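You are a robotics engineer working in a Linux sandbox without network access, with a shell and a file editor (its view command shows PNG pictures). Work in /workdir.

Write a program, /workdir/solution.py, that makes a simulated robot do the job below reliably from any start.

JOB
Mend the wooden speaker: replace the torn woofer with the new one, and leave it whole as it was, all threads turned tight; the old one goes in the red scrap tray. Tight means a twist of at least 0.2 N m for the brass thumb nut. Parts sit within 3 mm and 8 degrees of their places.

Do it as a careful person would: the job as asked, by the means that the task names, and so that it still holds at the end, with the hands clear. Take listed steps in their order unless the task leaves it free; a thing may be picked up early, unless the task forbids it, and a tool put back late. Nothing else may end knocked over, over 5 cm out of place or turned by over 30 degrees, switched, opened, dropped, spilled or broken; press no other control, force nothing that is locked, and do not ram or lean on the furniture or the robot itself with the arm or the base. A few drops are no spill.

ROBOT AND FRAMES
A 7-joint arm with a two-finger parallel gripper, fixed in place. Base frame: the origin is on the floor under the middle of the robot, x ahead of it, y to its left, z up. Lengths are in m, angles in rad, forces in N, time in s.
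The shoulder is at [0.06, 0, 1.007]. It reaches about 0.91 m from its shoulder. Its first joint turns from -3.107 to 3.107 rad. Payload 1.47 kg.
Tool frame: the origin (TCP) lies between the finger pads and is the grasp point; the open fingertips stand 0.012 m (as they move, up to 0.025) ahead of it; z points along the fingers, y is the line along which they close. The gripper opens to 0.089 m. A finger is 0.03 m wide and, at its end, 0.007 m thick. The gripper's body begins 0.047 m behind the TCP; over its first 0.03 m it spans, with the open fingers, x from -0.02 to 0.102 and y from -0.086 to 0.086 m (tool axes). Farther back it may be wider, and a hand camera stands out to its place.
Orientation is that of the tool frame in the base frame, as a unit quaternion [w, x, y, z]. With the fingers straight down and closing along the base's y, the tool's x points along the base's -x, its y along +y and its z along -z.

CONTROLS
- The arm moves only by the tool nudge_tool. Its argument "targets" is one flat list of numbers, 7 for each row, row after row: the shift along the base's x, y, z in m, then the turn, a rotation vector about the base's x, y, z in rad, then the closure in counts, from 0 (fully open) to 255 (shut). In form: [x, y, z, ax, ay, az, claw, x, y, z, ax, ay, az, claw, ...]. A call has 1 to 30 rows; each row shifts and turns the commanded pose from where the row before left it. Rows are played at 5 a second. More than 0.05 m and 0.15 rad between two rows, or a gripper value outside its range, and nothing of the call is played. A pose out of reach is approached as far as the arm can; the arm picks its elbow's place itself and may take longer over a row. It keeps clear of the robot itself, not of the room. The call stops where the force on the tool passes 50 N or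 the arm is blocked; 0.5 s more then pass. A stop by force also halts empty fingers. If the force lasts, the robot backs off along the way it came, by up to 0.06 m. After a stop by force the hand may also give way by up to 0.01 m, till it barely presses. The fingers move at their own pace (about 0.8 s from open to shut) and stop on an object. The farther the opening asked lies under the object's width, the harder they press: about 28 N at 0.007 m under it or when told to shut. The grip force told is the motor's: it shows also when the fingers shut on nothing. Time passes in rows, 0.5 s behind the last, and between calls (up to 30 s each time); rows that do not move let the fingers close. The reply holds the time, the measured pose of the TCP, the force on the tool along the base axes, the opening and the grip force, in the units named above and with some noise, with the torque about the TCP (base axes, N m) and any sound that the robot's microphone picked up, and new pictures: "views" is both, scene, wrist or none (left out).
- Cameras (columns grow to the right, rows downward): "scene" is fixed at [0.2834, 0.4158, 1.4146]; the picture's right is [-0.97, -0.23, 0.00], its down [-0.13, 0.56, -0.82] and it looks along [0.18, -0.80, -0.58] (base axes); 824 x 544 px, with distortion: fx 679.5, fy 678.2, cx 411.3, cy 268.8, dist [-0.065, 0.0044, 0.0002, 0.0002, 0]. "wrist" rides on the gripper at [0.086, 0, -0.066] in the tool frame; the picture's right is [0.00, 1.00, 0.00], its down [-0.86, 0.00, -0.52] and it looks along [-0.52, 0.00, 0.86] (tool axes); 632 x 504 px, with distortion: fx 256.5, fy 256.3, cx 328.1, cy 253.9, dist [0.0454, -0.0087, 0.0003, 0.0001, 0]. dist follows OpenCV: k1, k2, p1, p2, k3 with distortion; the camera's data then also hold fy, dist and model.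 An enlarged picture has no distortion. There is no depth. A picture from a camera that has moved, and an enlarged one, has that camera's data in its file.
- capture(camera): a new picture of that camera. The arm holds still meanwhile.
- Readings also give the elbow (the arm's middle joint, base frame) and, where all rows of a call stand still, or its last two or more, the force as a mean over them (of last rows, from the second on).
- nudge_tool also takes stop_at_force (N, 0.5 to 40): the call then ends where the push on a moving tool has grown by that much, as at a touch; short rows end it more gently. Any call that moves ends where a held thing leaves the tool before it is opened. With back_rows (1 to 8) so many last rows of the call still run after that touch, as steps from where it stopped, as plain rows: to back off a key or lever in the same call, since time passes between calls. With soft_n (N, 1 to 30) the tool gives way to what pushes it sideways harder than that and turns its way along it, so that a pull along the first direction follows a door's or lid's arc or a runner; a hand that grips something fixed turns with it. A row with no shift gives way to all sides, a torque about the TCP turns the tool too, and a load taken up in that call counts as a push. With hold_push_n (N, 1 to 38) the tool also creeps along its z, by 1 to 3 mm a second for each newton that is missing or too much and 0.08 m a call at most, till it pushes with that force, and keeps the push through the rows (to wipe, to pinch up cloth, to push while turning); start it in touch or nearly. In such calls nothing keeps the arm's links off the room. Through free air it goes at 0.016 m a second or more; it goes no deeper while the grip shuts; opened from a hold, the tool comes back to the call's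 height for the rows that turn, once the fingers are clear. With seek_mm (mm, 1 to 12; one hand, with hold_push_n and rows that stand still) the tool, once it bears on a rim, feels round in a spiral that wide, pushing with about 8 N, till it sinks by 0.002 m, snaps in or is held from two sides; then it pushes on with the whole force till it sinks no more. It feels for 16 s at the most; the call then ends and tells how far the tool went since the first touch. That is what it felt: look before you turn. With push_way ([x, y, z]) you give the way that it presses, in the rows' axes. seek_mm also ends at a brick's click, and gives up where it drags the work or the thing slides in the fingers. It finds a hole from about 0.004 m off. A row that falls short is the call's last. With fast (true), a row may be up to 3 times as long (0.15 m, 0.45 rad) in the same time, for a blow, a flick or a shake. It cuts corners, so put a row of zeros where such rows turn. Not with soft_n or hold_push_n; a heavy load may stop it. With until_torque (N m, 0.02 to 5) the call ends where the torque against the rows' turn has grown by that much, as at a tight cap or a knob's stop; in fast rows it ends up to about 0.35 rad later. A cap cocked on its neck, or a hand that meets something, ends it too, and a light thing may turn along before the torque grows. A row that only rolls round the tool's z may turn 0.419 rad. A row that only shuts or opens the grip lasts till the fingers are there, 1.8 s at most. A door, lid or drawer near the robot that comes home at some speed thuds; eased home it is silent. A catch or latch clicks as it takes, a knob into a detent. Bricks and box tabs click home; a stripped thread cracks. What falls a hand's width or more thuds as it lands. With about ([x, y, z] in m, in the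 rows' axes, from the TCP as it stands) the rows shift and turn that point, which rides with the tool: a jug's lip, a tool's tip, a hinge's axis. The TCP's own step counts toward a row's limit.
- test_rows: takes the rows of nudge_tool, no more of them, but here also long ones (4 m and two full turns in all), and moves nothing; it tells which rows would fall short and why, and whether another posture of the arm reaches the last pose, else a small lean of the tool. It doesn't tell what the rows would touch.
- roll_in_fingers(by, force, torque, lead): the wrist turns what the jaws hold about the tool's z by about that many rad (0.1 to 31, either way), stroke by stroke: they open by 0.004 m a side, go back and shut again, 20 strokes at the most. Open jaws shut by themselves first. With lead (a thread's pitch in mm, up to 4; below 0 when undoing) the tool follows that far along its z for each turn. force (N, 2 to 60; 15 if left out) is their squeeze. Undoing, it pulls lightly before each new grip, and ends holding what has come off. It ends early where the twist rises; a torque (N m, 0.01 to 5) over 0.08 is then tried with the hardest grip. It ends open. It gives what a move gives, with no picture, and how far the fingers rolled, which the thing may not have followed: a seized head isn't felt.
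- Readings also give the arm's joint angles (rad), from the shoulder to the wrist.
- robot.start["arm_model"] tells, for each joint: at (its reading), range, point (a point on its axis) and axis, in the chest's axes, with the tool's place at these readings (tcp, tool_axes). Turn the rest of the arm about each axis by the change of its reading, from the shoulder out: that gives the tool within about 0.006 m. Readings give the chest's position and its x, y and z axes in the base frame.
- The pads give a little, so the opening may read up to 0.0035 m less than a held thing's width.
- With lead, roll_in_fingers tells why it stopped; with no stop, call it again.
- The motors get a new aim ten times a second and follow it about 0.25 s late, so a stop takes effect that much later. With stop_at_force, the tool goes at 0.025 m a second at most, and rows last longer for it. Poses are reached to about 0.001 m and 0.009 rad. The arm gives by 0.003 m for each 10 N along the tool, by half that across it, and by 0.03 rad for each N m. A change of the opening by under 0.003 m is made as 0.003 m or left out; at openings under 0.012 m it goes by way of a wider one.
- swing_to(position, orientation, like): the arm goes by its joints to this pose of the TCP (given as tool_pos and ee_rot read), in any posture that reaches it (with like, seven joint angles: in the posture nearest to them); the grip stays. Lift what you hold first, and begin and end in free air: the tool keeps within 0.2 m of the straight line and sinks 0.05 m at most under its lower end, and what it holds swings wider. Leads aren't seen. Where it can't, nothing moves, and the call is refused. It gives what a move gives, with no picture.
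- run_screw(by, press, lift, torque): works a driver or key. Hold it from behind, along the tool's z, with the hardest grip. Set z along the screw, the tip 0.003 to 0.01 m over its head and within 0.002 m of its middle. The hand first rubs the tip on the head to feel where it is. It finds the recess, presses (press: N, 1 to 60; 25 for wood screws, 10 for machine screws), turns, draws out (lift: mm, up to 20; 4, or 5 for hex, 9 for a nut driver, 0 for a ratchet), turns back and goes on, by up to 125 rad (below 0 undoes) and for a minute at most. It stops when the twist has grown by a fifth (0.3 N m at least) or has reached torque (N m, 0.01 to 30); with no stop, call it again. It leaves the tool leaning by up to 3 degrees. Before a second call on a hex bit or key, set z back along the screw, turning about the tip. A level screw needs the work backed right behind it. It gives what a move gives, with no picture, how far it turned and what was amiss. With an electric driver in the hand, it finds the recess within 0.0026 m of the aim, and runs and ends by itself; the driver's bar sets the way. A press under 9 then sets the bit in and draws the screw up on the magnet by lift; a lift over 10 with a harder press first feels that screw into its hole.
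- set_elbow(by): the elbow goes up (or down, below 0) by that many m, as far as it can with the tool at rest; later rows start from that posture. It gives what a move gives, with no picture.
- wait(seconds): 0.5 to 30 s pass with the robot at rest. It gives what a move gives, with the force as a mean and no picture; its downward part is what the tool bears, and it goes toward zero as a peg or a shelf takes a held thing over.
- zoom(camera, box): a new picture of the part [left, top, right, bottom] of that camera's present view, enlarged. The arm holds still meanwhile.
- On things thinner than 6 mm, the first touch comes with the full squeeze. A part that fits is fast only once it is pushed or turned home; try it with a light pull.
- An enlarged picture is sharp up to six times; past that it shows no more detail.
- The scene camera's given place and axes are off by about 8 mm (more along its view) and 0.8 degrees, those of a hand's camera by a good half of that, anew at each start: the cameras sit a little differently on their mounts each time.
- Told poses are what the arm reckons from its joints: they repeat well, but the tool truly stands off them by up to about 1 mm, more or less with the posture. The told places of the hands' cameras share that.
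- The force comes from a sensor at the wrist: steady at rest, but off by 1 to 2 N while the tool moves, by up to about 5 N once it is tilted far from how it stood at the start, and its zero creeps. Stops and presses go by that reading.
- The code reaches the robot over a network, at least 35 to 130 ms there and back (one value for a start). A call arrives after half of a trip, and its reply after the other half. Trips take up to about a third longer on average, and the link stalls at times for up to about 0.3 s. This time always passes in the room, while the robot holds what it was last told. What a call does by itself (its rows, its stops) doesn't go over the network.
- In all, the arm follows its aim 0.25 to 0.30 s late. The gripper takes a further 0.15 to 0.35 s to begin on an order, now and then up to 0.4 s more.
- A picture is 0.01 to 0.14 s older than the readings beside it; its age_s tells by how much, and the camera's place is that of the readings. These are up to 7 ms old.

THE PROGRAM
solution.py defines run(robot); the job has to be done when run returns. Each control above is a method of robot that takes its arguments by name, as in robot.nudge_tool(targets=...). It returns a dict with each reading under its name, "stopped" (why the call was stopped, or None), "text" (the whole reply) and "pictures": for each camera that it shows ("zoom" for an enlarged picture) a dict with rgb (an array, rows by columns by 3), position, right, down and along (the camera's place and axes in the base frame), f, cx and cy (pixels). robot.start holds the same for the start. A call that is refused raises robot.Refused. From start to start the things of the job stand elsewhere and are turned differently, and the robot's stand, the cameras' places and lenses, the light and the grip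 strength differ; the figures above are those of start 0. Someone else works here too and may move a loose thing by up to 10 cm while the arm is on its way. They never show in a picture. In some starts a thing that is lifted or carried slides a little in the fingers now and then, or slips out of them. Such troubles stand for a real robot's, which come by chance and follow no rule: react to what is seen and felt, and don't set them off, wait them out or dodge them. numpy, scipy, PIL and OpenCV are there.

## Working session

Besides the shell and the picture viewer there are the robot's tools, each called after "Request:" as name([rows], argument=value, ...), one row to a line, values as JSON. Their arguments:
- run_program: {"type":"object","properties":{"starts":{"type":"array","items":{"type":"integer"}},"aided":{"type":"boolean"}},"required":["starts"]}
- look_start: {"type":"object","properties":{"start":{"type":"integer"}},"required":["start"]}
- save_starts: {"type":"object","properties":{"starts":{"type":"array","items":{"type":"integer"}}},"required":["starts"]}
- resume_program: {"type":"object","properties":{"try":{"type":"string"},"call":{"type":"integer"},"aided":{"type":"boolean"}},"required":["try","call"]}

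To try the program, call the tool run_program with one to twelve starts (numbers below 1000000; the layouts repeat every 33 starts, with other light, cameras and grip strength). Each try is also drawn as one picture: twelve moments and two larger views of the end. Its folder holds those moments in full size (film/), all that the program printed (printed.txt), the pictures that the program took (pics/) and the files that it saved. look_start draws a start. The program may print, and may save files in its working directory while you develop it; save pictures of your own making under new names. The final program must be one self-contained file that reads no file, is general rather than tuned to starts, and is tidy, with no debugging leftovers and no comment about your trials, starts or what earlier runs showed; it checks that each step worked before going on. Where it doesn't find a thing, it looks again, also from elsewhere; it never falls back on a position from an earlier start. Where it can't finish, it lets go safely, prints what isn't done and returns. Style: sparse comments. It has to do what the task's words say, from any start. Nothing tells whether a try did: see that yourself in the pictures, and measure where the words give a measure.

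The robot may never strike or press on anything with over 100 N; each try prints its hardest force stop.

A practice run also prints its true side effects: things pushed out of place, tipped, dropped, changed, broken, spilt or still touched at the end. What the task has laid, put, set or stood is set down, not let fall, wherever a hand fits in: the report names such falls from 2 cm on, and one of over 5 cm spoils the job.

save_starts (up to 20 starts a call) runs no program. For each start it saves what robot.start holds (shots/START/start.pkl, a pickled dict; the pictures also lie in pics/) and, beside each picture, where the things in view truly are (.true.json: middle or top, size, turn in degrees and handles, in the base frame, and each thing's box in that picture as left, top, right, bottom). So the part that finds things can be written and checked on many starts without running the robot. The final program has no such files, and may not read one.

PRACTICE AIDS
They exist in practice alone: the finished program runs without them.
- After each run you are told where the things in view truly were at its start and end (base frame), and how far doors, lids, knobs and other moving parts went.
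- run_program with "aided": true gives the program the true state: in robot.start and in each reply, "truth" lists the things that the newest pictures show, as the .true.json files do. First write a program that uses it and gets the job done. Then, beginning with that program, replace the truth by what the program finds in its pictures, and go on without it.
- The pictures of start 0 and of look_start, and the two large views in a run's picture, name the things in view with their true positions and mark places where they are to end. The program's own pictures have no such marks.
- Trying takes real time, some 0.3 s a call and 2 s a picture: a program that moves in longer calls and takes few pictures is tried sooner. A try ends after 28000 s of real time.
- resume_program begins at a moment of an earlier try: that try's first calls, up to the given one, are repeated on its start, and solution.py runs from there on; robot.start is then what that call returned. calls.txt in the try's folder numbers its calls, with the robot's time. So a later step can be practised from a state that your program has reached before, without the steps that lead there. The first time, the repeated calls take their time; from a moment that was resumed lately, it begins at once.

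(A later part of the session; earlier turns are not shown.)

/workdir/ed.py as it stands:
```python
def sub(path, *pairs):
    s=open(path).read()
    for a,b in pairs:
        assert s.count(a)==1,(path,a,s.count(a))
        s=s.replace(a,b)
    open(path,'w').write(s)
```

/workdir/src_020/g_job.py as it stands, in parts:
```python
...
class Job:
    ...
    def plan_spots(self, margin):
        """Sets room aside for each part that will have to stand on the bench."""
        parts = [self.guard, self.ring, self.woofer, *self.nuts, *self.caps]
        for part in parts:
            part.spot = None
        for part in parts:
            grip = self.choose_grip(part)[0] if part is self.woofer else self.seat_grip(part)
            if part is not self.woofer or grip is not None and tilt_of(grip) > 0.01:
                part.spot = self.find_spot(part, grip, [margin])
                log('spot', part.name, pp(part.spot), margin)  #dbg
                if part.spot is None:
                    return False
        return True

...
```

```bash
cd /workdir && sed -n 1,400p src/g_job.py
```

```text
# ---------------------------------------------------------------- the job

FOUND = 0.42
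SEEN = 0.3
ROLL_STEP = 0.415
ROLL_STOP = 2.85
THREAD_TURNS = 6.3
TWIST = 0.32
LEANS = (-0.3, 1.15)        # how far the hand can lean as it puts a small part down
SLACK = 0.012
GIVE = 0.8 * MM             # how far the arm may yield to each newton


class Job:
    def __init__(self, robot):
        self.arm = Arm(robot)
        self.eye = Eye(self.arm)
        self.cabinet, self.tray = cabinet_part(), tray_part()
        self.torn, self.woofer = woofer_part("torn woofer"), woofer_part("new woofer")
        self.ring, self.guard = ring_part(), guard_part()
        self.nuts = [nut_part(side) for side in SIDES]
        self.caps = [cap_part("red", -1), cap_part("black", 1)]
        self.fitted = [self.torn, self.ring, *self.nuts, *self.caps, self.guard]
        self.things = [self.cabinet, self.tray, self.woofer, *self.fitted]
        self.bench = None
        self.held = self.hold = self.astray = None
        self.width = self.opening = 0.0
        self.memories, self.tried, self.decoys = [], [], []
        self.random = np.random.default_rng(0)

    def steps(self):
        # Both nuts go on before either is tightened, or the ring tips up and jams.
        return [(self.survey, self.cabinet),
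                *[(self.take_off, part) for part in (self.guard, *self.caps, *self.nuts, self.ring)],
                (self.scrap, self.torn),
                *[(self.put_on, part) for part in (self.woofer, self.ring, *self.nuts)],
                *[(self.tighten, nut) for nut in (self.nuts[1], *self.nuts)],
                *[(self.put_on, part) for part in (*self.caps, self.guard)]]

    def attempt(self, step, part):
        for tries in range(8):
            try:
                if tries:
                    self.recover(part)
                return step(part)
            except Retry as trouble:
                log('RETRY', trouble, brief(self.arm))  #dbg
                print(f"{trouble}; trying again")
        raise Unfinished("one step went wrong time after time")

    def recover(self, part):
        safe = self.holding() and part not in self.fitted and not self.astray
        self.astray = None if safe or part is self.cabinet else self.held or self.astray or part
        self.empty_hand()
        if self.bench:
            self.locate(self.cabinet)
        if self.astray:
            self.retrieve(self.astray)
        self.astray = None

    def empty_hand(self):
        part = self.held
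        if self.holding() and part not in self.fitted:
            self.arm.rise(part.mesh + 0.01, 4 * MM, stop_at_force=12)
            self.lay_aside(part)
        elif part:
            self.let_go()

    def withdraw(self):
        for _ in range(2):
            try:
                self.empty_hand()
            except (Retry, Unfinished):
                pass
        if self.held:
            self.lower(moved_to(self.arm.tool, (*self.arm.tool[:2, 3], TABLE + self.held.grip[2])), 4)
            self.let_go()
        self.arm.rise(max(0.0, TABLE + 0.26 - self.arm.height), 0.04)

    # ------------------------------------------------------------ getting about

    def cruise(self):
        """A height of the TCP at which the hand and what it holds pass over the speaker."""
        tallest = 0.14 if self.guard in self.fitted else self.cabinet.size[2]
        if self.astray:
            tallest += 1.2 * self.astray.size[0]
        if not self.held:
            return TABLE + tallest + 0.047
        return TABLE + tallest + self.held.grip[2] + (0.012 if self.held.wall else 0.02)

    def go(self, T):
        if not self.arm.travel(T, self.cruise(), 0.02 if self.held else 0.038):
            raise Retry("the hand was stopped on its way")

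    def lower(self, T, force):
        """Straight down until the hand bears on something; tells how far above T that was."""
        arm, near, aim = self.arm, raised(T, 5 * MM), raised(T, -4 * MM - force * GIVE)
        if arm.height < near[2, 3] + MM or arm.move(near, 3 * MM, stop_at_force=force):
            if arm.move(aim, 1.5 * MM, stop_at_force=force):
                arm.rise(arm.height - aim[2, 3])
        log('lower', force, (arm.tool[:3, 3] - T[:3, 3]) * 1000, brief(arm))  #dbg
        return arm.height - T[2, 3]

    def viewpoint(self, place, size, yaw=None):
        T = hand((*place[:2], self.cruise()), bearing(place) if yaw is None else yaw)
        T = T @ frame((0.45 * min(size, 0.12) - 0.055, 0, 0))
        if workable(T, 0):
            return T
        if radius(place) < 0.5:
            return hand(polar(max(radius(place), 0.33), bearing(place), self.cruise()), bearing(place))
        return within_reach(hand(polar(radius(place) - 0.12, bearing(place), self.cruise() + 0.03),
                                 bearing(place), 0.6))

    def look_at(self, part, margin=0.015):
        return self.eye.look(apply(part.pose, part.shape[:, :3]), margin)

    def look_round(self, place, size):
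        """Three pictures of a place, from different sides."""
        tools = [within_reach(self.viewpoint(place, size, bearing(place) + turn) @ frame((x, y, 0)))
                 for turn in (0, 1.4, -1.4, 2.5, -2.5) for x, y in ((-0.01, 0.08), (-0.01, -0.08), (0.06, 0), (0, 0))]
        views = []
        for T in sorted(tools, key=lambda T: bool(self.bench.hidden(place, T))):
            far = all(gap(T @ self.eye.mount, view.tool @ self.eye.mount) > 0.05 for view in views)
            if len(views) < 3 and far and radius(T[:3, 3]) > 0.31:
                self.go(T)
                self.arm.rest()
                views.append(self.eye.look(circle(*place, size, 12)[:, :3], 0.4 * size))
        return views

    def remember(self, view):
        """Keeps a picture, and where things stood in it, to compare with later."""
        self.memories.append((view, [thing.pose for thing in self.things]))

    def revisit(self, view):
        self.arm.set_claw(view.opening)
        self.go(view.tool)
        self.arm.settle(view.tool, MM)
        return self.eye.look()

    # ------------------------------------------------------------ the cabinet

    def seat(self, part):
        return self.cabinet.pose @ part.seat

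    def place_cabinet(self, T):
        self.cabinet.pose = level(*T[:2, 3], TABLE, yaw_of(T))
        for part in self.fitted:
            part.pose = self.seat(part) @ part.off

    def set_on_cabinet(self, part, T):
        part.pose, part.off = T, inv(self.seat(part)) @ T
        if part not in self.fitted:
            self.fitted.append(part)

    def bore(self):
        filled = self.torn in self.fitted or self.woofer in self.fitted
        return circle(BORE, 0, 0.0843, 0.04, 60) if filled else circle(BORE, 0, 0.082, 0.0468, 60)

    def speaker(self):
        """The cabinet with what is on it, as one thing to look for."""
        shapes = [self.cabinet.shape]
        if self.ring in self.fitted:
            shapes += [circle(BORE, 0, 0.098, r, 70) for r in self.ring.rings[1]]
        else:
            shapes.append(self.bore())
        if self.guard in self.fitted:
            shapes.append(circle(0, 0, 0.14, 0.011, 36))
        return replace(self.cabinet, shape=join(*shapes))

    def marks(self):
        """The sharp edges by which the cabinet's place is measured."""
        shapes = [circle(*TWEETER, 0.026, 48), circle(*TWEETER, 0.0123, 20), self.bore()]
        shapes += [circle(a * 0.107, b * 0.072, 0.092, 0.0032, 10) for a in SIDES for b in SIDES
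                   if self.guard not in self.fitted]
        for nut in self.nuts:
            x, y, z = nut.seat[:3, 3]
            bare = join(rod((x, y, z + 0.002), (x, y, 0.111), 8, 0.003), circle(x, y, 0.113, 0.002, 10))
            shapes.append(placed(nut.seat @ nut.off, nut.shape) if nut in self.fitted else bare)
        return join(*shapes)

    def measure_cabinet(self, view, T):
        return self.eye.refine([view], self.marks(), T, (MM, MM, 0.3 * MM, 0, 0, 0.01), np.array([1.5, 0.8, 0.6]) * MM)

    # ------------------------------------------------------------ finding

    def sweep(self, bearings, reach=0.43):
        views = []
        for angle in sorted(bearings, reverse=bool(bearing(self.arm.tool[:3, 3]) > np.mean(bearings))):
            if abs(angle) < 2.3:
                self.go(hand(polar(reach, angle, TABLE + 0.34), angle, 0.72))
                views.append(self.eye.look())
        return views

    def search(self, view, part, near, span):
        """A part's best pose and score on the bench, away from the things that it could be taken for."""
        if part is self.tray:
            return self.eye.search_tray(view, part, near, span)
        if part is self.cabinet:
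            return self.eye.search(view, self.speaker(), near, span)
        others = [other for other in self.things if other is not part and other.pose is not None
                  and (other is self.cabinet or other.size == part.size)]
        return self.eye.search(view, part, near, span, count=6 if part.repeat else 20, barred=lambda T: any(
            footprint(other, other.pose, T[:3, 3], 0) for other in others))

    def spot_in(self, views, part, errors=(0,)):
        T, score = best_of(self.search(view, part, polar(0.6, bearing(view.tool[:3, 3]), TABLE + dz), 0.45)
                           for view in views for dz in errors)
        log('spot_in', part.name, pp(T), round(score, 2))  #dbg
        return level(*T[:2, 3], TABLE, yaw_of(T)) if score > FOUND else None

    def survey(self, cabinet):
        arm, scene = self.arm, self.arm.robot.start["pictures"]["scene"]
        eye, way = np.array(scene["position"]), np.array(scene["along"])
        middle, here = bearing(eye + way * (TABLE - eye[2]) / way[2]), bearing(arm.tool[:3, 3])
        arm.rise(max(0.0, TABLE + 0.3 - arm.height))
        arm.swing(hand(polar(0.43, here, TABLE + 0.34), here, 0.72))
        views, missing, measured = [], "the speaker", False
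        for offsets, reach in (((-1, -0.5, 0, 0.5, 1), 0.43), ((-1.45, -0.25, 0.75, 1.45), 0.38),
                               ((-2, -0.75, 0.25, 1.25, 2), 0.5)):
            views += self.sweep(middle + np.array(offsets), reach)
            if not measured:
                cabinet.pose = self.spot_in(views, cabinet, np.arange(-2, 3) * 5 * MM)
                measured = cabinet.pose is not None and self.calibrate()
            if not measured:
                continue
            for view in views:
                view.mask(self.eye.mount)
            self.tray.pose, self.woofer.pose = self.spot_in(views, self.tray), self.spot_in(views, self.woofer)
            if self.tray.pose is None or self.woofer.pose is None:
                missing = "the scrap tray" if self.tray.pose is None else "the new woofer"
                continue
            self.bench = Bench(self.eye, views, cabinet, self.tray, self.things)
            if any(self.plan_spots(margin) for margin in (MARGINS[:1] if len(views) <= 5 else MARGINS)):
                for view in views:
                    self.remember(view)
                return
            missing = "room to lay the parts aside"
        raise Unfinished(missing + " was not found")

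    def calibrate(self):
        speaker, sightings = self.speaker(), []
        for k, roll in enumerate((-0.8, -2.3, 2.3, 0.8)):
            place = speaker.pose[:3, 3]
            T = hand((*place[:2], TABLE + 0.215), bearing(place) - roll) @ frame((0, 0.035 * (-1) ** k, 0))
            self.go(within_reach(T))
            self.arm.rest()
            view = self.look_at(speaker, 0.02)
            T, score = best_of(self.eye.search(view, speaker, place + (0, 0, dz), 0.13)
                               for dz in np.arange(-4, 5) * 4 * MM)
            log('calib view', pp(T), round(score, 2), self.arm.joints)  #dbg
            if score > FOUND:
                T = self.eye.refine([view], speaker.shape, T, [5 * MM] * 3 + [0.01] * 3, np.array([3, 2, 1]) * MM)
                speaker.pose = level(*T[:2, 3], TABLE, yaw_of(T))
                sightings = [(v, P) for v, P in sightings if gap(P, T) < 0.04] + [(view, T)]
        if len(sightings) < 3:
            return False
        shape = join(self.marks(), placed(self.guard.seat, self.guard.shape),
                     *[circle(BORE, 0, 0.098, r, 70) for r in self.ring.rings[1]])
        self.place_cabinet(self.eye.calibrate(shape, sightings))
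        for view, _ in sightings:  #dbg
            log('residual', diff(self.cabinet.pose, self.measure_cabinet(view, self.cabinet.pose)))  #dbg
        return True

    def locate(self, part, yaw=None):
        """Looks closely at a thing that stands on the bench, and hunts for it if it has gone."""
        for misses in range(8):
            self.go(self.viewpoint(part.pose[:3, 3], part.size[0], yaw))
            self.arm.rest()
            view, old = self.look_at(part, 0.02), part.pose
            T, score = self.search(view, part, (*old[:2, 3], TABLE), 0.025)
            log('locate', part.name, pp(T), round(score, 2), diff(old, T), truth(part, T))  #dbg
            if score < FOUND and part.width:
                raise Retry(f"the {part.name} is not where it was")
            if score < FOUND:
                self.hunt(part, misses)
                continue
            T = level(*T[:2, 3], TABLE, yaw_of(T))
            if part is self.cabinet:
                T = self.measure_cabinet(view, T)
                log('   cabinet', diff(old, T))  #dbg
                if apart(part, old, T) > MM:
                    self.place_cabinet(T)
            else:
                part.pose = min(part.alike(T), key=lambda P: abs(wrap(yaw_of(P) - yaw_of(old))))
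            if gap(old, T) < (3 * MM if part is self.cabinet else 0.012):
                return self.astray or self.remember(self.eye.look())
        raise Unfinished(f"the {part.name} was not found")

    def hunt(self, part, round_):
        """Searches the bench round the place where a thing was last seen, from several sides."""
        place = part.pose[:3, 3]
        for out, side in ((0, 0), (0, 0.14), (0, -0.14), (-0.14, 0), (0.14, 0))[round_ % 3:]:
            r, angle = radius(place) + out, bearing(place) + side / radius(place)
            self.go(within_reach(hand(polar(max(r - 0.14, 0.32), angle, TABLE + 0.2 + part.size[0]), angle, 0.45)))
            self.arm.rest()
            T, score = self.search(self.eye.look(), part, polar(r, angle, TABLE), 0.17)
            log('hunt', part.name, pp(T), round(score, 2), truth(part, T))  #dbg
            if score > FOUND:
                part.pose = level(*T[:2, 3], TABLE, yaw_of(T))
                if part is self.cabinet:
                    self.place_cabinet(T)
                return
        raise Unfinished(f"the {part.name} was not found")

    # ------------------------------------------------------------ room for the parts

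    def find_spot(self, part, grip, margins=MARGINS):
        for margin in margins:
            spot = self.bench.find_spot(part, grip, self.seat(part) @ grip, margin)
            if spot is not None:
                return spot
        return None

    def plan_spots(self, margin):
        """Sets room aside for each part that will have to stand on the bench."""
        parts = [*self.nuts, self.guard, self.ring, self.woofer, *self.caps]
        for part in parts:
            part.spot = None
        for part in parts:
            grip = self.choose_grip(part)[0] if part is self.woofer else self.seat_grip(part)
            if part is not self.woofer or grip is not None and tilt_of(grip) > 0.01:
                part.spot = self.find_spot(part, grip, [margin])
                log('spot', part.name, pp(part.spot), margin)  #dbg
                if part.spot is None:
                    return False
        return True

    def lay_aside(self, part, check=True):
        spot = self.find_spot(part, inv(self.hold))
        if spot is None:
            raise Unfinished(f"there is no room to put the {part.name} down")
        log('aside', part.name, pp(spot), pp(spot @ inv(self.hold)), round(float(roll_of(spot @ inv(self.hold))), 2))  #dbg
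        try:
            self.set_down(spot, check)
        except Retry:
            if self.holding():
                self.bench.bar(part, spot)
            raise
        part.spot = None

    # ------------------------------------------------------------ gripping

    def seat_grip(self, part):
        for grip in part.grips():
            if workable(self.seat(part) @ grip, part.mesh + 0.02):
                return grip
        raise Unfinished(f"the place of the {part.name} is out of reach")

    def choose_grip(self, part, goals=(), lift=0.03):
        """A grip, the pose to take the part in and the goal for it, with the most room for the hand."""
        seated = part in self.fitted
        options, least = [], None
        for rank, grip in enumerate(part.grips()):
            if least is not None and tilt_of(grip) > least + 0.01:
                break
            for goal in [T for T in goals if workable(T @ grip, lift)] if goals else [None]:
                for pose in [part.pose] if seated else part.alike(part.pose):
                    if workable(pose @ grip, 0.03 + part.mesh * seated):
                        least = tilt_of(grip)
                        ends = [T @ grip for T in (pose, goal) if T is not None]
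                        cost = 0.1 * rank + 0.05 * abs(roll_of(ends[0]) - roll_of(ends[-1]))
                        cost += 2000 * sum(self.bench.crowding(T, part) for T in ends)
                        options.append((cost, grip, pose, goal))
        return min(options, key=lambda option: option[0])[1:] if options else (None, None, None)

    def holding(self):
        return self.held is not None and -0.005 < self.arm.opening - self.width < 0.004

    def grasp(self, part, grip):
        arm = self.arm
        arm.set_claw(part.opening)
        self.go(raised(part.pose @ grip, 0.03))
        arm.settle(raised(part.pose @ grip, 0.03), 0.8 * MM)
        view = self.look_at(part)
        T, score = self.eye.track([view], part, part.pose, (5 * MM, 5 * MM, 0.3 * MM, 0, 0, 0.05 * bool(part.repeat)))
        log('last look', part.name, diff(part.pose, T), round(score, 2), truth(part, T))  #dbg
        if score < SEEN or gap(T, part.pose) > 4 * MM:
            raise Retry(f"the {part.name} is not where it was")
        if part not in self.fitted:
            part.pose = moved_to(T, (*T[:2, 3], part.pose[2, 3]))
        arm.settle(raised(part.pose @ grip, 0.03), 0.8 * MM)
        self.close_on(part, part.pose @ grip, part.width)

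    def close_on(self, part, tool, width):
        arm, start = self.arm, self.arm.tool
        self.width, self.opening = width, arm.opening
        if not arm.move(tool, 4 * MM, stop_at_force=5):
            arm.move(start, 0.01)
            raise Retry(f"the fingers met something over the {part.name}")
        arm.settle(tool, 0.6 * MM)
        arm.grip(0)
        self.held, self.hold = part, inv(arm.tool) @ part.pose
        log('grasp', part.name, diff(tool, arm.tool), round(tilt_of(tool), 2), brief(arm))  #dbg
        if not self.holding():
            raise Retry(f"the fingers missed the {part.name}")
        if part not in self.fitted:
            centre = (0, 0, part.size[2] / 2) if part.wall else part.grip
            self.hold = frame((0, -apply(self.hold, centre)[1], 0)) @ self.hold
```

```bash
cd /workdir && sed -n 400,770p src/g_job.py; cat src/z_dev.py; cat t13.py
```

```text
            self.hold = frame((0, -apply(self.hold, centre)[1], 0)) @ self.hold

    def lift(self, height):
        arm, part = self.arm, self.held
        freed = arm.rise(min(height, 0.012), 2 * MM) and self.holding()
        log('lift', brief(arm))  #dbg
        if freed and part in self.fitted:
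            self.fitted.remove(part)
        if not (freed and (height < 0.014 or arm.rise(height - 0.012, 6 * MM)) and self.holding()):
            raise Retry(f"the {part.name} did not come along")

    def check_hold(self):
        """Measures how the part sits in the fingers; tells by how much that has changed."""
        arm, part = self.arm, self.held
        if not self.holding():
            raise Retry(f"the {part.name} has slipped out of the fingers")
        old = part.pose = arm.tool @ self.hold
        view = self.look_at(part)
        sizes = (8 * MM, MM, 8 * MM, 0.03, 0.2, 0.1) if part.repeat else (6 * MM, 0.5 * MM, 6 * MM, 0, 0.15, 0)
        T, score = self.eye.track([view], part, old, sizes, arm.tool @ frame((0, 0, 0.015)))
        change = apart(part, old, T)
        log('hold', part.name, diff(old, T), round(score, 2), round(self.eye.score(view, part, old), 2), truth(part, T))  #dbg
        if score < SEEN or not part.repeat and change < 1.5 * MM:
            return 0.0
        self.hold = inv(view.tool) @ T
        return change

    def is_fast(self):
        """Tries the gripped part with a light pull."""
        arm, bottom = self.arm, self.arm.tool
        arm.rise(4 * MM + 4 * GIVE, MM, stop_at_force=4)
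        fast = self.holding() and arm.height < bottom[2, 3] + 3 * MM
        log('pull', fast, diff(bottom, arm.tool), brief(arm))  #dbg
        if fast:
            arm.move(bottom)
        return fast

    def let_go(self):
        arm, part = self.arm, self.held
        if part not in self.fitted:
            T = arm.tool @ self.hold
            part.pose = level(*T[:2, 3], TABLE, yaw_of(T))
        arm.grip(self.opening)
        self.held = None
        arm.rise(0.03, 0.01)

    def set_down(self, goal, check=True):
        part = self.held
        self.go(raised(goal, 0.04) @ inv(self.hold))
        if check and self.check_hold() > 1.5 * MM:
            self.arm.settle(raised(goal, 0.04) @ inv(self.hold), MM)
        short = self.lower(goal @ inv(self.hold), 3.5)
        if not self.holding() or not -4 * MM < short < 6 * MM:
            raise Retry(f"the {part.name} did not come down where it should")
        self.let_go()
        part.pose = goal

    # ------------------------------------------------------------ parts that have gone astray

    def seek(self, part):
        """Finds a part wherever and however it lies: at its last place, else where pictures have changed."""
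        bench, last = self.bench, apply(part.pose, part.middle())
        span = 0.04 if part.wall else 0.13
        found = [self.examine(part, last, span)]
        if found[0][1] < FOUND:
            chances = bench.chances(part, [(view, poses, self.revisit(view))
                                           for view, poses in self.memories[:5] + self.memories[5:][-2:]])
            merit = chances / (0.25 + np.linalg.norm((bench.grid - last)[..., :2], axis=2))
            keepmap(chances)  #dbg
            bonus = 0.2 * ndimage.maximum_filter(chances, 5) - 0.03
            for _ in range(16):
                rated = [(T, score + bonus[bench.cells(apply(T, part.middle()))]) for T, score in found if score]
                if best_of(rated)[1] > FOUND:
                    break
                place = bench.grid.reshape(-1, 3)[np.argmax(merit)]
                log('   try', place * 100, round(chances.ravel()[np.argmax(merit)], 2))  #dbg
                merit[abs(bench.grid - place).max(2) < 0.85 * span] = 0
                found.append(self.examine(part, place, span))
            found = rated
        T, score = best_of(found)
        log('sought', round(score, 2))  #dbg
        if score < FOUND - 0.05:
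            raise Unfinished(f"the {part.name} was not found")
        axis = T[:3, 2]
        unspun = level(*T[:3, 3], np.arctan2(axis[1], axis[0])) @ frame(turn=(0, np.arccos(min(axis[2], 1)), 0))
        part.pose = unspun if part.wall else T

    def examine(self, part, place, span):
        """The best pose for a part round a place, and its score in a second set of pictures."""
        middles = rests = self.bench.resting_places(part, place, span + 0.01, self.random)
        place = np.array([*place[:2], self.bench.terrain(part)[self.bench.cells(place)] + part.middle()[2]])
        for _ in range(2):
            views = self.look_round(place, max(span, 0.04) + part.size[0])
            T, score = self.eye.scan(views, part, middles, self.random)
            log('examine', part.name, np.array(place) * 100, pp(T), T is not None and round(T[2, 2], 2), round(score, 2), truth(part, T))  #dbg
            if score < 0.2:
                return None, 0.0
            place, span = apply(T, part.middle()), 0.004 + 0.15 * part.size[0]
            if self.bench.taken(part, place) or np.linalg.norm(rests - place, axis=1).min() > span:
                return None, 0.0
            middles = place + self.random.uniform(-span, span, (3000, 3))
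        score += 0.07 * (gap(T, self.seat(part)) < 3 * MM and T[2, 2] > 0.97)
        return T, score - 0.08 * sum(np.linalg.norm(place - decoy) < 0.012 for decoy in self.decoys)

    def over_seat(self, part):
        """Counts a part as fitted if it has stayed on its seat or come back onto it."""
        off = min((inv(self.seat(part)) @ T for T in part.alike(part.pose)), key=lambda T: abs(yaw_of(T)))
        if part.wall and off[2, 2] > 0.97 and np.linalg.norm(off[:2, 3]) < 3 * MM:
            off = frame((0, 0, max(off[2, 3], 0)))
        if off[2, 3] < part.mesh and apart(part, off, frame((0, 0, off[2, 3]))) < min(3 * MM + 0.1 * part.mesh, part.size[0] / 3):
            self.set_on_cabinet(part, self.seat(part) @ off)
        elif part in self.fitted:
            self.fitted.remove(part)
        return part in self.fitted

    def odd_grip(self, part):
        """The tool pose and width for a part that lies anyhow: clear of things, and fit to stand it up."""
        grips, widths = map(np.array, zip(*part.odd_grips()))
        tools = part.pose @ grips
        usable = workable(tools, 0.04) & (tools[:, 2, 2] < -0.4)
        grips, widths, tools = grips[usable], widths[usable], tools[usable]
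        if not len(grips):
            raise Unfinished(f"the {part.name} lies out of reach")
        lean = np.arctan2(grips[:, 2, 0], -grips[:, 2, 2])
        left = np.where(widths == part.width, abs(lean - np.clip(lean, *LEANS)), 2.0)
        cost = 3 * left + tilt_of(tools) + 0.2 * abs(lean) + 40 * np.linalg.norm(grips[:, :3, 3] - part.middle(), axis=1)
        for width in set(widths):
            cost[widths == width] += 2 * self.bench.clash(tools[widths == width], width + SLACK, part)
        for tried in self.tried:
            cost += 3 * (np.linalg.norm((tools - tried)[:, :3, :3], axis=(1, 2)) < 0.6)
        best = np.argmin(cost)
        log('odd grip', pp(tools[best]), 'lean %.2f left %.2f w %.4f cost %.1f' % (lean[best], left[best], widths[best], cost[best]), self.bench.clash(tools[[best]], widths[best] + SLACK, part))  #dbg
        return tools[best], widths[best]

    def stand_up(self, part):
        """Moves a part to a free spot, turned as far upright as the hand can; tells whether that is enough."""
        arm = self.arm
        tool, width = self.odd_grip(part)
        self.tried.append(tool)
        way = part.pose[:3, 2] if not part.wall else np.array([0, 0, 1.0])
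        way = way - tool[:3, 1] * (way @ tool[:3, 1])
        arm.set_claw(width + SLACK)
        self.go(frame(0.035 * way) @ tool)
        arm.settle(frame(0.035 * way) @ tool, 0.8 * MM)
        self.decoys.append(apply(part.pose, part.middle()))
        self.close_on(part, tool, width)
        if not arm.rise(0.03, 3 * MM, stop_at_force=9):
            self.let_go()
            raise Retry(f"the {part.name} is caught")
        self.tried, self.decoys = [], []
        lean = np.arctan2(self.hold[0, 2], -self.hold[2, 2])
        upright = not part.wall or width == part.width and LEANS[0] < lean < LEANS[1]
        if not upright:
            tool = hand((0, 0, 0), 0, np.clip(lean, *LEANS) * (width == part.width))
            points = apply(tool @ self.hold, part.solid[:, :3])
            self.hold = inv(tool) @ level(*points[:, :2].mean(0), points[:, 2].min())
        self.lay_aside(part, check=upright)
        return upright and (not part.wall or abs(lean) < 0.5)

    def retrieve(self, part):
        """Sees to it that a part is on its seat, or else stands on a free spot of the bench."""
        for _ in range(6):
            self.seek(part)
            if self.over_seat(part):
                return
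            if not part.wall and tilt_of(part.pose) < 0.04 and part.pose[2, 3] < TABLE + 3 * MM:
                part.pose = level(*part.pose[:2, 3], TABLE, yaw_of(part.pose))
                return
            guard = self.guard
            if part.wall and footprint(guard, guard.pose, part.pose[:3, 3], 0.01) and part.pose[2, 3] < TABLE + 0.03:
                self.fetch(guard)
                self.lay_aside(guard)
            elif self.stand_up(part):
                return
        raise Retry(f"the {part.name} does not stay upright")

    # ------------------------------------------------------------ threads

    def spin(self, nut, way, turns, **options):
        """Turns the gripped nut stroke by stroke, following its thread; way 1 undoes."""
        arm, angle = self.arm, 2 * np.pi * turns
        floor = self.seat(nut)[2, 3] + nut.grip[2] - MM
        while angle > ROLL_STEP:
            if ROLL_STOP + way * arm.joints[6] < min(angle, 2.0):
                arm.set_claw(nut.opening)
                count = int((ROLL_STOP - way * arm.joints[6]) / ROLL_STEP)
                arm.play([np.zeros(6)] * 3 + [(0, 0, 0, 0, 0, -way * ROLL_STEP)] * count)
                arm.grip(0)
            if not self.holding():
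                raise Retry("the fingers lost a thumb nut")
            before = arm.joints[6]
            climb = way * ROLL_STEP * PITCH / (2 * np.pi) * (way > 0 or arm.height > floor)
            count = int(min(ROLL_STOP + way * before, angle) / ROLL_STEP)
            arm.play([(0, 0, climb, 0, 0, way * ROLL_STEP)] * count, **options)
            log('   stroke', count, arm.tool[:3, 3] * 1000, brief(arm))  #dbg
            turned = way * (before - arm.joints[6])
            if arm.stopped or turned < 0.1:
                return
            angle -= turned

    def unscrew(self, nut):
        for turns in (THREAD_TURNS + 0.7 - nut.off[2, 3] / PITCH, 1.5, 1.5, 3):
            self.spin(nut, 1, turns)
            if not self.is_fast():
                return
        raise Retry("a thumb nut does not come off")

    def run_down(self, nut):
        """Starts the nut on its thread and leaves it a turn short of the ring."""
        arm = self.arm
        axis = self.seat(nut)[:3, 3]
        if np.linalg.norm(arm.tool[:2, 3] - axis[:2]) > 1.3 * MM or tilt_of(arm.tool) > 0.03:
            arm.grip(nut.opening)
            arm.settle(hand(axis + (0, 0, THREAD_TURNS * PITCH + nut.grip[2]), heading(arm.tool)))
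            arm.grip(0)
        self.spin(nut, -1, THREAD_TURNS - 1, until_torque=0.15)
        if not self.is_fast():
            raise Retry("a thumb nut did not take its thread")

    def tighten(self, nut):
        arm = self.arm
        if nut not in self.fitted or nut.off[2, 3] > 3 * MM:
            self.put_on(nut)
        self.grasp(nut, self.seat_grip(nut))
        for _ in range(3):
            arm.read(arm.robot.roll_in_fingers(by=12, lead=PITCH / MM, force=30, torque=TWIST))
            log('tighten', arm.tool[:3, 3] * 1000, brief(arm))  #dbg
            if "torque asked" in arm.stopped:
                self.let_go()
                return self.inspect(nut)
            arm.settle(hand(self.seat(nut)[:3, 3] + nut.grip, heading(arm.tool)))
            arm.grip(0)
            if not self.is_fast():
                break
        raise Retry("a thumb nut does not come tight")

    # ------------------------------------------------------------ taking apart

    def pull_out(self, part, grip):
        self.grasp(part, grip)
        if part in self.nuts:
            self.unscrew(part)
        self.lift(max(0.005, (self.seat(part) @ grip)[2, 3] + part.mesh + 0.01 - self.arm.height)
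                  if part in self.fitted else 0.02)

    def take_off(self, part):
        if part not in self.fitted:
            return self.locate(part)
        self.locate(self.cabinet, heading(part.pose @ self.seat_grip(part)))
        self.pull_out(part, self.seat_grip(part))
        self.lay_aside(part)

    def scrap(self, part):
        tray = self.tray
        self.locate(tray)
        goals = [T @ level(-0.0165, 0, TRAY_FLOOR) for T in tray.alike(tray.pose)]
        self.locate(self.cabinet if part in self.fitted else part)
        grip, pose, goal = self.choose_grip(part, goals, 0.04)
        if grip is None:
            raise Unfinished("the scrap tray is out of reach")
        part.pose = pose
        self.pull_out(part, grip)
        self.set_down(goal)
        self.locate(part)
        self.locate(tray)
        if not footprint(tray, tray.pose, part.pose[:3, 3], -0.03):
            raise Retry(f"the {part.name} is not in the tray")

    # ------------------------------------------------------------ putting together

    def fetch(self, part):
        """Takes a part in a grip that suits its place; one that is too far for that is brought nearer first."""
        for _ in range(3):
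            grip, pose, _ = self.choose_grip(part, [self.seat(part)], part.mesh + 0.02)
            self.locate(part, None if grip is None else heading(pose @ grip))
            grip, pose, _ = self.choose_grip(part, [self.seat(part)], part.mesh + 0.02)
            suits = grip is not None and tilt_of(grip) < tilt_of(self.seat_grip(part)) + 0.06
            if not suits:
                grip, pose, _ = self.choose_grip(part)
            if grip is None:
                break
            part.pose = pose
            self.grasp(part, grip)
            self.lift(0.02)
            if suits:
                return
            self.lay_aside(part)
        raise Unfinished(f"the {part.name} is out of reach")

    def hover(self, part, seat):
        """Holds the part just over its posts, studs or sockets, as it truly sits in the fingers."""
        for _ in range(3):
            self.arm.settle(raised(seat, part.mesh + 0.008) @ inv(self.hold), 0.8 * MM)
            if self.check_hold() < 1.5 * MM:
                break
        self.arm.settle(raised(seat, part.mesh + 0.003) @ inv(self.hold))

    def press(self, part, home):
        """Pushes a part home; tells whether it got there."""
        if not part.snaps:
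            return -3 * MM < self.lower(home, part.push) < 2 * MM
        self.arm.heard = ""
        for force in (part.push, part.push + 8):
            self.lower(home, force)
            if "snap" in self.arm.heard:
                return True
        return self.arm.height < home[2, 3] + MM and self.is_fast()

    def insert(self, part):
        arm = self.arm
        stop = THREAD_TURNS * PITCH * (part in self.nuts)
        self.go(raised(self.seat(part), part.mesh + 0.01) @ inv(self.hold))
        for shift in [(0, 0, 0)] * 2 + list(circle(0, 0, 0, 1.3 * MM, 5)[:, :3]):
            seat = self.seat(part) @ frame(shift)
            self.hover(part, seat)
            home = raised(seat, stop) @ inv(self.hold)
            short = self.lower(home, 4)
            seated = short < part.mesh - 3 * MM and self.press(part, home) if part.push else abs(short) < 2.5 * MM
            if not self.holding():
                raise Retry(f"the {part.name} has slipped out of the fingers")
            if seated:
                return
            arm.rise(home[2, 3] - stop + part.mesh + 0.008 - arm.height, 3 * MM)
        raise Retry(f"the {part.name} does not go into its place")

    def sits(self, part, views):
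        seat = self.seat(part)
        sizes = (3 * MM, 3 * MM, 8 * MM, 0.08, 0.08, 0.05) if part.repeat else (0.3 * MM, 0.3 * MM, 0.012, 0, 0, 0)
        T, score = self.eye.track(views, part, seat, sizes)
        log('inspect', part.name, diff(seat, T), round(score, 2), round(apart(part, seat, T) * 1000, 1), truth(part, T))  #dbg
        return score > SEEN and apart(part, seat, T) < 2.6 * MM

    def inspect(self, part):
        """Looks whether a part that was just let go of is in its seat; in doubt, from more sides."""
        self.set_on_cabinet(part, self.seat(part))
        if not self.sits(part, [self.look_at(part)]):
            self.locate(self.cabinet)
            if not self.sits(part, self.look_round(part.pose[:3, 3], part.size[0])):
                raise Retry(f"the {part.name} does not sit right")

    def put_on(self, part):
        self.locate(self.cabinet)
        if part in self.fitted:
            self.pull_out(part, self.seat_grip(part))
        else:
            self.fetch(part)
        self.insert(part)
        self.set_on_cabinet(part, self.seat(part))
        if part in self.nuts:
            self.run_down(part)
        self.let_go()
        self.inspect(part)


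def run(robot):
    job = Job(robot)
    steps = job.steps()
    try:
        while steps:
            job.attempt(*steps[0])
            steps.pop(0)
    except (Unfinished, robot.Refused) as trouble:
        print(f"Stopped: {trouble}. Not done:",
              ", ".join(f"{step.__name__.replace('_', ' ')} the {part.name}" for step, part in steps))
    job.withdraw()


import pickle, traceback, time
np.set_printoptions(precision=2, suppress=True, linewidth=200)
DEV = dict(calls=0, t=0.0, truth=None, views=[], n=0)
RESUME = None
STOP = None
DROPS = 0
def log(*a):
    with open('log.txt', 'a') as f: print('%4d %5.0f' % (DEV['calls'], DEV['t']), *a, file=f)
def pp(T):
    return 'none' if T is None else '(%.4f %.4f %.4f y%.1f t%.1f)' % (*T[:3, 3], np.degrees(yaw_of(T)), np.degrees(tilt_of(T)))
def diff(A, B):
    if A is None or B is None: return 'none'
    D = inv(A) @ B
    return '[%.2f %.2f %.2f mm | %.1f %.1f %.1f deg]' % (*D[:3, 3] * 1000, *np.degrees(turn_of(D)))
def brief(arm):
    skip = ('tool_pos','ee_rot','joint angles','elbow','chest','joints allow','t:','ft_force','torque:','gripper_width','finger_force','mean force')
    txt = ' | '.join(l for l in arm.text.split('\n') if not l.startswith(skip))
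    txt = txt.replace('the force on the tool changed by as much as was asked; the commanded pose now lies on the row\'s line, as far along as the tool got', 'FORCE')
    return 'w%.4f F%s T%s j7 %.2f %s' % (arm.opening, arm.force, arm.torque, arm.joints[6], txt + (' J%s' % arm.joints if tilt_of(arm.tool) > .85 else ''))
def truth(part, T):
    key = {'new woofer': 'woofer', 'cabinet': 'speaker cabinet', 'scrap tray': 'red scrap tray', 'red cap': 'red terminal cap', 'black cap': 'black terminal cap', 'thumb nut': 'brass thumb nut'}.get(part.name, part.name)
    L = [x for x in DEV['truth'] or [] if x['name'] == key and 'centre' in x]
    if not L or T is None: return ''
    c = apply(T, (0.0165 if 'woofer' in key else 0, 0, part.size[2] / 2))
    x = min(L, key=lambda x: np.linalg.norm(c - x['centre']))
    return 'true-est %s yaw %.1f tilt %s' % ((x['centre'] - c) * 1000, np.degrees(wrap(np.radians(x['yaw']) - yaw_of(T))), x['tilt'])
def keep(reply, arm, mount):
    P = dict(next(iter(reply['pictures'].values())))
    P['rgb'] = cv2.imencode('.png', np.ascontiguousarray(P['rgb'], np.uint8))[1]
    job = DEV.get('job')
    P.update(tool=arm.tool, opening=arm.opening, mount=mount, call=DEV['calls'], truth=reply.get('truth'),
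             held=job.held and job.held.name, hold=job.hold, cabinet=job.cabinet.pose)
    with open('views.pkl', 'ab') as f: pickle.dump(P, f)
def keepmap(chances):
    cv2.imwrite('chances%04d.png' % DEV['calls'], np.uint8(np.clip(chances[::-1] * 255, 0, 255)))
def inject(job, rng):
    plain = Arm.travel
    def travel(arm, T, cruise, pace):
        if not (DEV.get('drop') and job.held): return plain(arm, T, cruise, pace)
        DEV['drop'] = False
        up, over = (within_reach(raised(P, max(0, cruise - P[2, 3]))) for P in (arm.tool, T))
        rows, last = [], arm.tool
        for pose, step in [(P, 0.045) for P in (up, up, *arc(up, over, arm.joints[6], pace), over)] + [(T, 0.02)]:
            for P in straight(last, pose, step):
                rows.append([*(P[:3, 3] - last[:3, 3]), *turn_of(P @ inv(last))]); last = P
        rows = [[0] * 6] * 2 + rows[:27]
        k = int(rng.integers(0, max(1, len(rows) - 2)))
        wide = 255 * (1 - (job.width + 0.008) / FULL_OPENING)
        arm.read(arm.robot.nudge_tool(targets=[float(v) for i, r in enumerate(rows[:k + 3]) for v in (*r, 255 if i < k else wide)]))
        arm.rest(1); arm.grip(0)
        log('DROP', job.held.name, k, len(rows), arm.tool[:3, 3] * 100)
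        return False
    Arm.travel = travel
class Proxy:
    def __init__(s, robot): s.r = robot; s.start = robot.start; s.Refused = robot.Refused
    def __getattr__(s, name):
        def call(**k):
            DEV['calls'] += 1
            r = getattr(s.r, name)(**k)
            if 't' in r: DEV['t'] = r['t']
            if r.get('truth'): DEV['truth'] = r['truth']
            st = r.get('stopped') or ''
            heard = [l for l in r['text'].split('\n') if 'heard' in l]
            if heard or (st and 'as much as was asked' not in st): log('   !', name, st[:150], *heard)
            return r
        return call
def parts_of(job): return [job.cabinet, job.tray, job.torn, job.woofer, job.ring, job.guard, *job.nuts, *job.caps]
def save_state(job, k):
    P = parts_of(job)
    S = dict(parts=[(p.pose, p.spot) for p in P], fitted=[P.index(p) for p in job.fitted], mount=job.eye.mount, claw=job.arm.claw,
             bench={a: b for a, b in job.bench.__dict__.items() if a not in ('things', 'grid', 'eye', 'cabinet', 'tray')} if job.bench else None, calls=DEV['calls'], start=job.arm.robot.start)
    pickle.dump(S, open('state%02d.pkl' % k, 'wb'))
def load_state(robot, path):
    S = pickle.load(open(path, 'rb'))
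    robot.start = S['start']; job = Job(robot); P = parts_of(job)
    for p, (pose, spot) in zip(P, S['parts']): p.pose, p.spot = pose, spot
    job.fitted = [P[i] for i in S['fitted']]; job.eye.mount = S['mount']; job.arm.claw = S['claw']
    job.bench = Bench.__new__(Bench); job.bench.__dict__.update(S['bench']); job.bench.things, job.bench.eye, job.bench.cabinet, job.bench.tray = job.things, job.eye, job.cabinet, job.tray
    job.bench.grid = job.eye.top_view(job.eye.lens, job.eye.lens.rgb, np.array([*SHOULDER[:2], TABLE]), 0.95, CELL)[0]
    DEV['calls'] = S['calls']; job.arm.rest()
    return job
def run(robot):
    robot = Proxy(robot)
    first = 0
    if RESUME: first = RESUME[1]; job = load_state(robot, '/workdir/runs/%s/state%02d.pkl' % RESUME)
    else: job = Job(robot)
    DEV['job'] = job
    rng = np.random.default_rng(int(robot.start['pictures']['wrist']['rgb'].astype(int).sum())); inject(job, rng)
    steps = [1, 2, 3, 4, 5, 6, 7, 8, 9, 10, 11, 15, 16, 17]; w = np.array([1, 1, 1, 3, 3, 1, 1, 1, 1, 2, 2, 1, 1, 1.0])
    drops = rng.choice(steps, DROPS, replace=False, p=w / w.sum()) if isinstance(DROPS, int) else DROPS
    try:
        for k, (step, *parts) in enumerate(job.steps()):
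            if k < first: continue
            if k: save_state(job, k)
            if STOP is not None and k >= STOP: break
            DEV['drop'] = k in drops
            log('== step', k, step.__name__, *[p.name for p in parts])
            (job.attempt(step, *parts) if hasattr(job, 'attempt') else step(*parts))
        log('== end'); print('done')
    except Exception as e:
        log(traceback.format_exc()); print('FAILED', repr(e))
    if hasattr(job, 'withdraw') and STOP is None: job.withdraw()
from dv import *
import sys
F=pickle.load(open('found.pkl','rb'))
ims=[]
for s in map(int,sys.argv[1:]):
    D=pickle.load(open(glob.glob(f'/workdir/runs/01[234]_start{s}/survey.pkl')[0],'rb'))
    job=Job(types.SimpleNamespace(start=D['start'])); eye=job.eye
    V=[View(P,P['tool'],.089,eye.mount) for P in D['views']]; t0=time.time()
    cab,woof,tray=job.cabinet,job.woofer,job.tray
    job.place_cabinet(F[s]['speaker cabinet']); woof.pose,tray.pose=F[s]['woofer'],F[s]['scrap tray']
    B=job.bench=Bench(eye,V,cab,tray,job.things)
    for margin in MARGINS:
        if job.plan_spots(margin): break
    else: margin=None
    got=[(p,p.spot,job.choose_grip(p)[0] if p is woof else job.seat_grip(p)) for p in job.things if p.spot is not None]
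    print(s,margin,len(got),[round(float(-.07*np.log(B.brink[B.cells(g[1][:3,3])])),2) for g in got],[round(float(gap(g[1],cab.pose)),2) for g in got],flush=True)
    acc=[]
    for v in V:
        g,rgb,seen=eye.top_view(v,v.rgb,np.array([.06,0,TABLE]),.95,CELL); acc.append(np.where(seen[...,None],rgb,np.nan))
    im=np.nan_to_num(np.nanmedian(acc,0)).astype(np.uint8).copy()
    im[B.bare]=im[B.bare]//2+120; im[B.heights>0]//=2
    for p,sp,G in got:
        im[footprint(p,sp,B.grid,0)]=(0,0,255) if p is not woof else (255,0,255)
        m=covers(sp@G,B.grid,*HAND_BODY); im[m&~ndimage.binary_erosion(m)]=(255,0,0)
    c=(cab.pose[:2,3]+tray.pose[:2,3])/2*.8; i,j=int(190+c[1]/CELL),int(190+(c[0]-.06)/CELL); im=np.pad(im,((60,60),(60,60),(0,0)))
    ims.append(im[i+60-105:i+60+105,j+60-105:j+60+105][::-1])
sheet([cv2.resize(i,None,fx=1.3,fy=1.3) for i in ims],6,name='m%s.png'%sys.argv[1])
```

```bash
cd /workdir && python - <<'E'
from ed import sub
sub('src/g_job.py',("parts = [*self.nuts, self.guard, self.ring, self.woofer, *self.caps]","parts = [self.guard, self.ring, self.woofer, *self.nuts, *self.caps]"))
E
./build.sh dev None && cat dv.py && (python t13.py $(seq 0 16) > a.txt & python t13.py $(seq 17 32) > b.txt; wait; cat a.txt b.txt)
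```

```text
1861 solution.py
import glob,pickle,os
log=lambda *a: None
keep=keepmap=pp=diff=truth=brief=log
exec(''.join(open(f).read() for f in sorted(glob.glob('/workdir/src/[a-y]_*.py'))))
np.set_printoptions(precision=4,suppress=True,linewidth=170)
def load(n): return pickle.load(open(glob.glob(f'/workdir/runs/{n}*/log.pkl')[0],'rb'))
def oldview(P,w=.089,m=None):
    T=np.eye(4); T[:3,:3]=P['tR']; T[:3,3]=P['tp']; return View(P,T,w,M1 if m is None else m)
def draw(v,shape,T,col=(0,255,0),im=None,g=1):
    im=((v.rgb/255.)**g*255).astype(np.uint8) if im is None else im
    for u in v.outline(shape,T)[0]:
        if abs(u).max()<3000: cv2.circle(im,tuple(int(k) for k in np.round(u*16)),12,col,-1,cv2.LINE_AA,4)
    return im
def sheet(ims,cols,name='m.png',sc=1):
    ims=[cv2.resize(i,None,fx=sc,fy=sc,interpolation=cv2.INTER_AREA) for i in ims] if sc!=1 else ims
    h=max(i.shape[0] for i in ims); w=max(i.shape[1] for i in ims); rows=(len(ims)+cols-1)//cols
    W=np.zeros((rows*h,cols*w,3),np.uint8)
    for k,i in enumerate(ims): W[k//cols*h:k//cols*h+i.shape[0],k%cols*w:k%cols*w+i.shape[1]]=i
    cv2.imwrite('/workdir/'+name,W[...,::-1])
M0=np.eye(4); c_,s_=np.cos(np.radians(31.1)),np.sin(np.radians(31.1)); M0[:3,:3]=np.array([[0,1,0],[-c_,0,-s_],[-s_,0,c_]]).T; M0[:3,3]=[.0864,0,-.067]

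M1,CAB1=pickle.load(open('/workdir/cal1.pkl','rb'))
import json,types,time
def truth0(s):
    T={}
    for f in glob.glob(f'/workdir/shots/{s}/pics/*.true.json'):
        for x in json.load(open(f))['things']: T[x['name']]=x
    return T
def survey(s):
    D=pickle.load(open(glob.glob(f'/workdir/runs/01[234]_start{s}/survey.pkl')[0],'rb'))
    arm=Arm(types.SimpleNamespace(start=D['start'])); eye=Eye(arm)
    return eye,[View(P,P['tool'],.089,eye.mount) for P in D['views']]
def views(run):
    out=[]
    with open(glob.glob(f'/workdir/runs/{run}/views.pkl')[0],'rb') as f:
        while True:
            try: P=pickle.load(f)
            except EOFError: return out
            P['rgb']=cv2.imdecode(P['rgb'],1); v=View(P,P['tool'],P['opening'],P['mount']); v.P=P; out.append(v)
def mkeye(mount,lens=None):
    e=Eye.__new__(Eye); e.mount=mount.copy(); e.lens=lens; return e
0 0.02 6 [0.18, 0.28, 0.28, 0.27, 0.17, 0.24] [0.25, 0.16, 0.2, 0.17, 0.21, 0.49]
1 0.02 7 [0.16, 0.13, 0.31, 0.19, 0.39, 0.08, 0.25] [0.23, 0.22, 0.21, 0.59, 0.45, 0.35, 0.44]
2 0.02 7 [0.12, 0.16, 0.2, 0.18, 0.13, 0.23, 0.27] [0.2, 0.26, 0.22, 0.29, 0.27, 0.35, 0.51]
3 0.02 7 [0.14, 0.18, 0.19, 0.41, 0.17, 0.12, 0.24] [0.75, 0.58, 0.19, 0.43, 0.17, 0.21, 0.39]
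4 0.02 6 [0.36, 0.3, 0.33, 0.32, 0.16, 0.19] [0.46, 0.17, 0.21, 0.25, 0.17, 0.36]
5 0.02 7 [0.13, 0.12, 0.19, 0.4, 0.4, 0.12, 0.22] [0.57, 0.26, 0.19, 0.39, 0.46, 0.18, 0.35]
6 0.02 7 [0.24, 0.15, 0.39, 0.11, 0.26, 0.08, 0.38] [0.43, 0.23, 0.46, 0.21, 0.21, 0.27, 0.33]
7 0.02 7 [0.13, 0.18, 0.19, 0.18, 0.35, 0.11, 0.25] [0.74, 0.56, 0.18, 0.18, 0.4, 0.21, 0.38]
8 0.02 7 [0.13, 0.13, 0.28, 0.36, 0.15, 0.08, 0.2] [0.71, 0.22, 0.18, 0.51, 0.34, 0.35, 0.5]
9 0.02 7 [0.14, 0.17, 0.21, 0.4, 0.29, 0.14, 0.24] [0.81, 0.6, 0.24, 0.43, 0.15, 0.18, 0.41]
10 0.02 7 [0.13, 0.18, 0.07, 0.07, 0.07, 0.05, 0.23] [0.22, 0.61, 0.38, 0.46, 0.29, 0.54, 0.43]
11 0.02 7 [0.13, 0.13, 0.11, 0.07, 0.05, 0.07, 0.24] [0.67, 0.24, 0.22, 0.46, 0.28, 0.54, 0.5]
12 0.02 7 [0.12, 0.16, 0.34, 0.36, 0.28, 0.38, 0.18] [0.23, 0.69, 0.33, 0.37, 0.18, 0.41, 0.31]
13 0.02 7 [0.28, 0.3, 0.35, 0.38, 0.09, 0.19, 0.15] [0.23, 0.5, 0.48, 0.52, 0.23, 0.45, 0.28]
14 0.02 7 [0.14, 0.14, 0.34, 0.15, 0.34, 0.29, 0.14] [0.65, 0.5, 0.21, 0.2, 0.46, 0.49, 0.29]
15 0.02 7 [0.13, 0.13, 0.22, 0.19, 0.25, 0.23, 0.4] [0.44, 0.22, 0.58, 0.66, 0.16, 0.38, 0.55]
16 0.02 7 [0.13, 0.28, 0.38, 0.38, 0.18, 0.18, 0.12] [0.58, 0.51, 0.53, 0.6, 0.72, 0.77, 0.29]
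17 0.02 7 [0.14, 0.13, 0.38, 0.38, 0.13, 0.47, 0.26] [0.71, 0.24, 0.18, 0.21, 0.21, 0.4, 0.5]
18 0.02 7 [0.4, 0.2, 0.3, 0.22, 0.14, 0.07, 0.15] [0.58, 0.53, 0.18, 0.67, 0.68, 0.45, 0.28]
19 0.02 7 [0.13, 0.12, 0.3, 0.39, 0.4, 0.05, 0.24] [0.69, 0.22, 0.18, 0.5, 0.57, 0.35, 0.49]
20 0.02 7 [0.14, 0.37, 0.3, 0.24, 0.17, 0.11, 0.14] [0.59, 0.46, 0.15, 0.46, 0.45, 0.45, 0.27]
21 0.02 7 [0.19, 0.42, 0.21, 0.13, 0.17, 0.15, 0.27] [0.71, 0.52, 0.22, 0.16, 0.19, 0.25, 0.47]
22 0.02 7 [0.13, 0.35, 0.19, 0.19, 0.3, 0.39, 0.23] [0.23, 0.23, 0.18, 0.26, 0.2, 0.45, 0.42]
23 0.02 7 [0.13, 0.17, 0.18, 0.15, 0.05, 0.05, 0.22] [0.23, 0.63, 0.77, 0.84, 0.18, 0.41, 0.45]
24 0.02 6 [0.17, 0.35, 0.31, 0.21, 0.23, 0.17] [0.39, 0.21, 0.27, 0.17, 0.25, 0.35]
25 0.02 7 [0.16, 0.14, 0.2, 0.13, 0.1, 0.09, 0.26] [0.69, 0.23, 0.35, 0.35, 0.22, 0.46, 0.52]
26 0.02 7 [0.13, 0.12, 0.4, 0.19, 0.3, 0.06, 0.23] [0.65, 0.23, 0.5, 0.76, 0.18, 0.45, 0.48]
27 0.02 7 [0.15, 0.12, 0.31, 0.39, 0.28, 0.34, 0.23] [0.66, 0.23, 0.19, 0.52, 0.26, 0.58, 0.49]
28 0.02 7 [0.38, 0.25, 0.34, 0.13, 0.28, 0.13, 0.18] [0.62, 0.59, 0.25, 0.44, 0.3, 0.53, 0.27]
29 0.02 7 [0.17, 0.33, 0.39, 0.31, 0.11, 0.07, 0.15] [0.58, 0.22, 0.55, 0.52, 0.23, 0.19, 0.27]
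30 0.02 6 [0.14, 0.29, 0.38, 0.22, 0.15, 0.36] [0.23, 0.31, 0.37, 0.2, 0.2, 0.24]
31 0.02 7 [0.19, 0.16, 0.37, 0.31, 0.14, 0.22, 0.13] [0.28, 0.37, 0.2, 0.25, 0.2, 0.42, 0.22]
32 0.02 7 [0.12, 0.16, 0.31, 0.14, 0.14, 0.11, 0.23] [0.22, 0.61, 0.17, 0.19, 0.26, 0.31, 0.4]/workdir/t13.py:20: RuntimeWarning: All-NaN slice encountered
  im=np.nan_to_num(np.nanmedian(acc,0)).astype(np.uint8).copy()
/workdir/t13.py:20: RuntimeWarning: All-NaN slice encountered
  im=np.nan_to_num(np.nanmedian(acc,0)).astype(np.uint8).copy()
```

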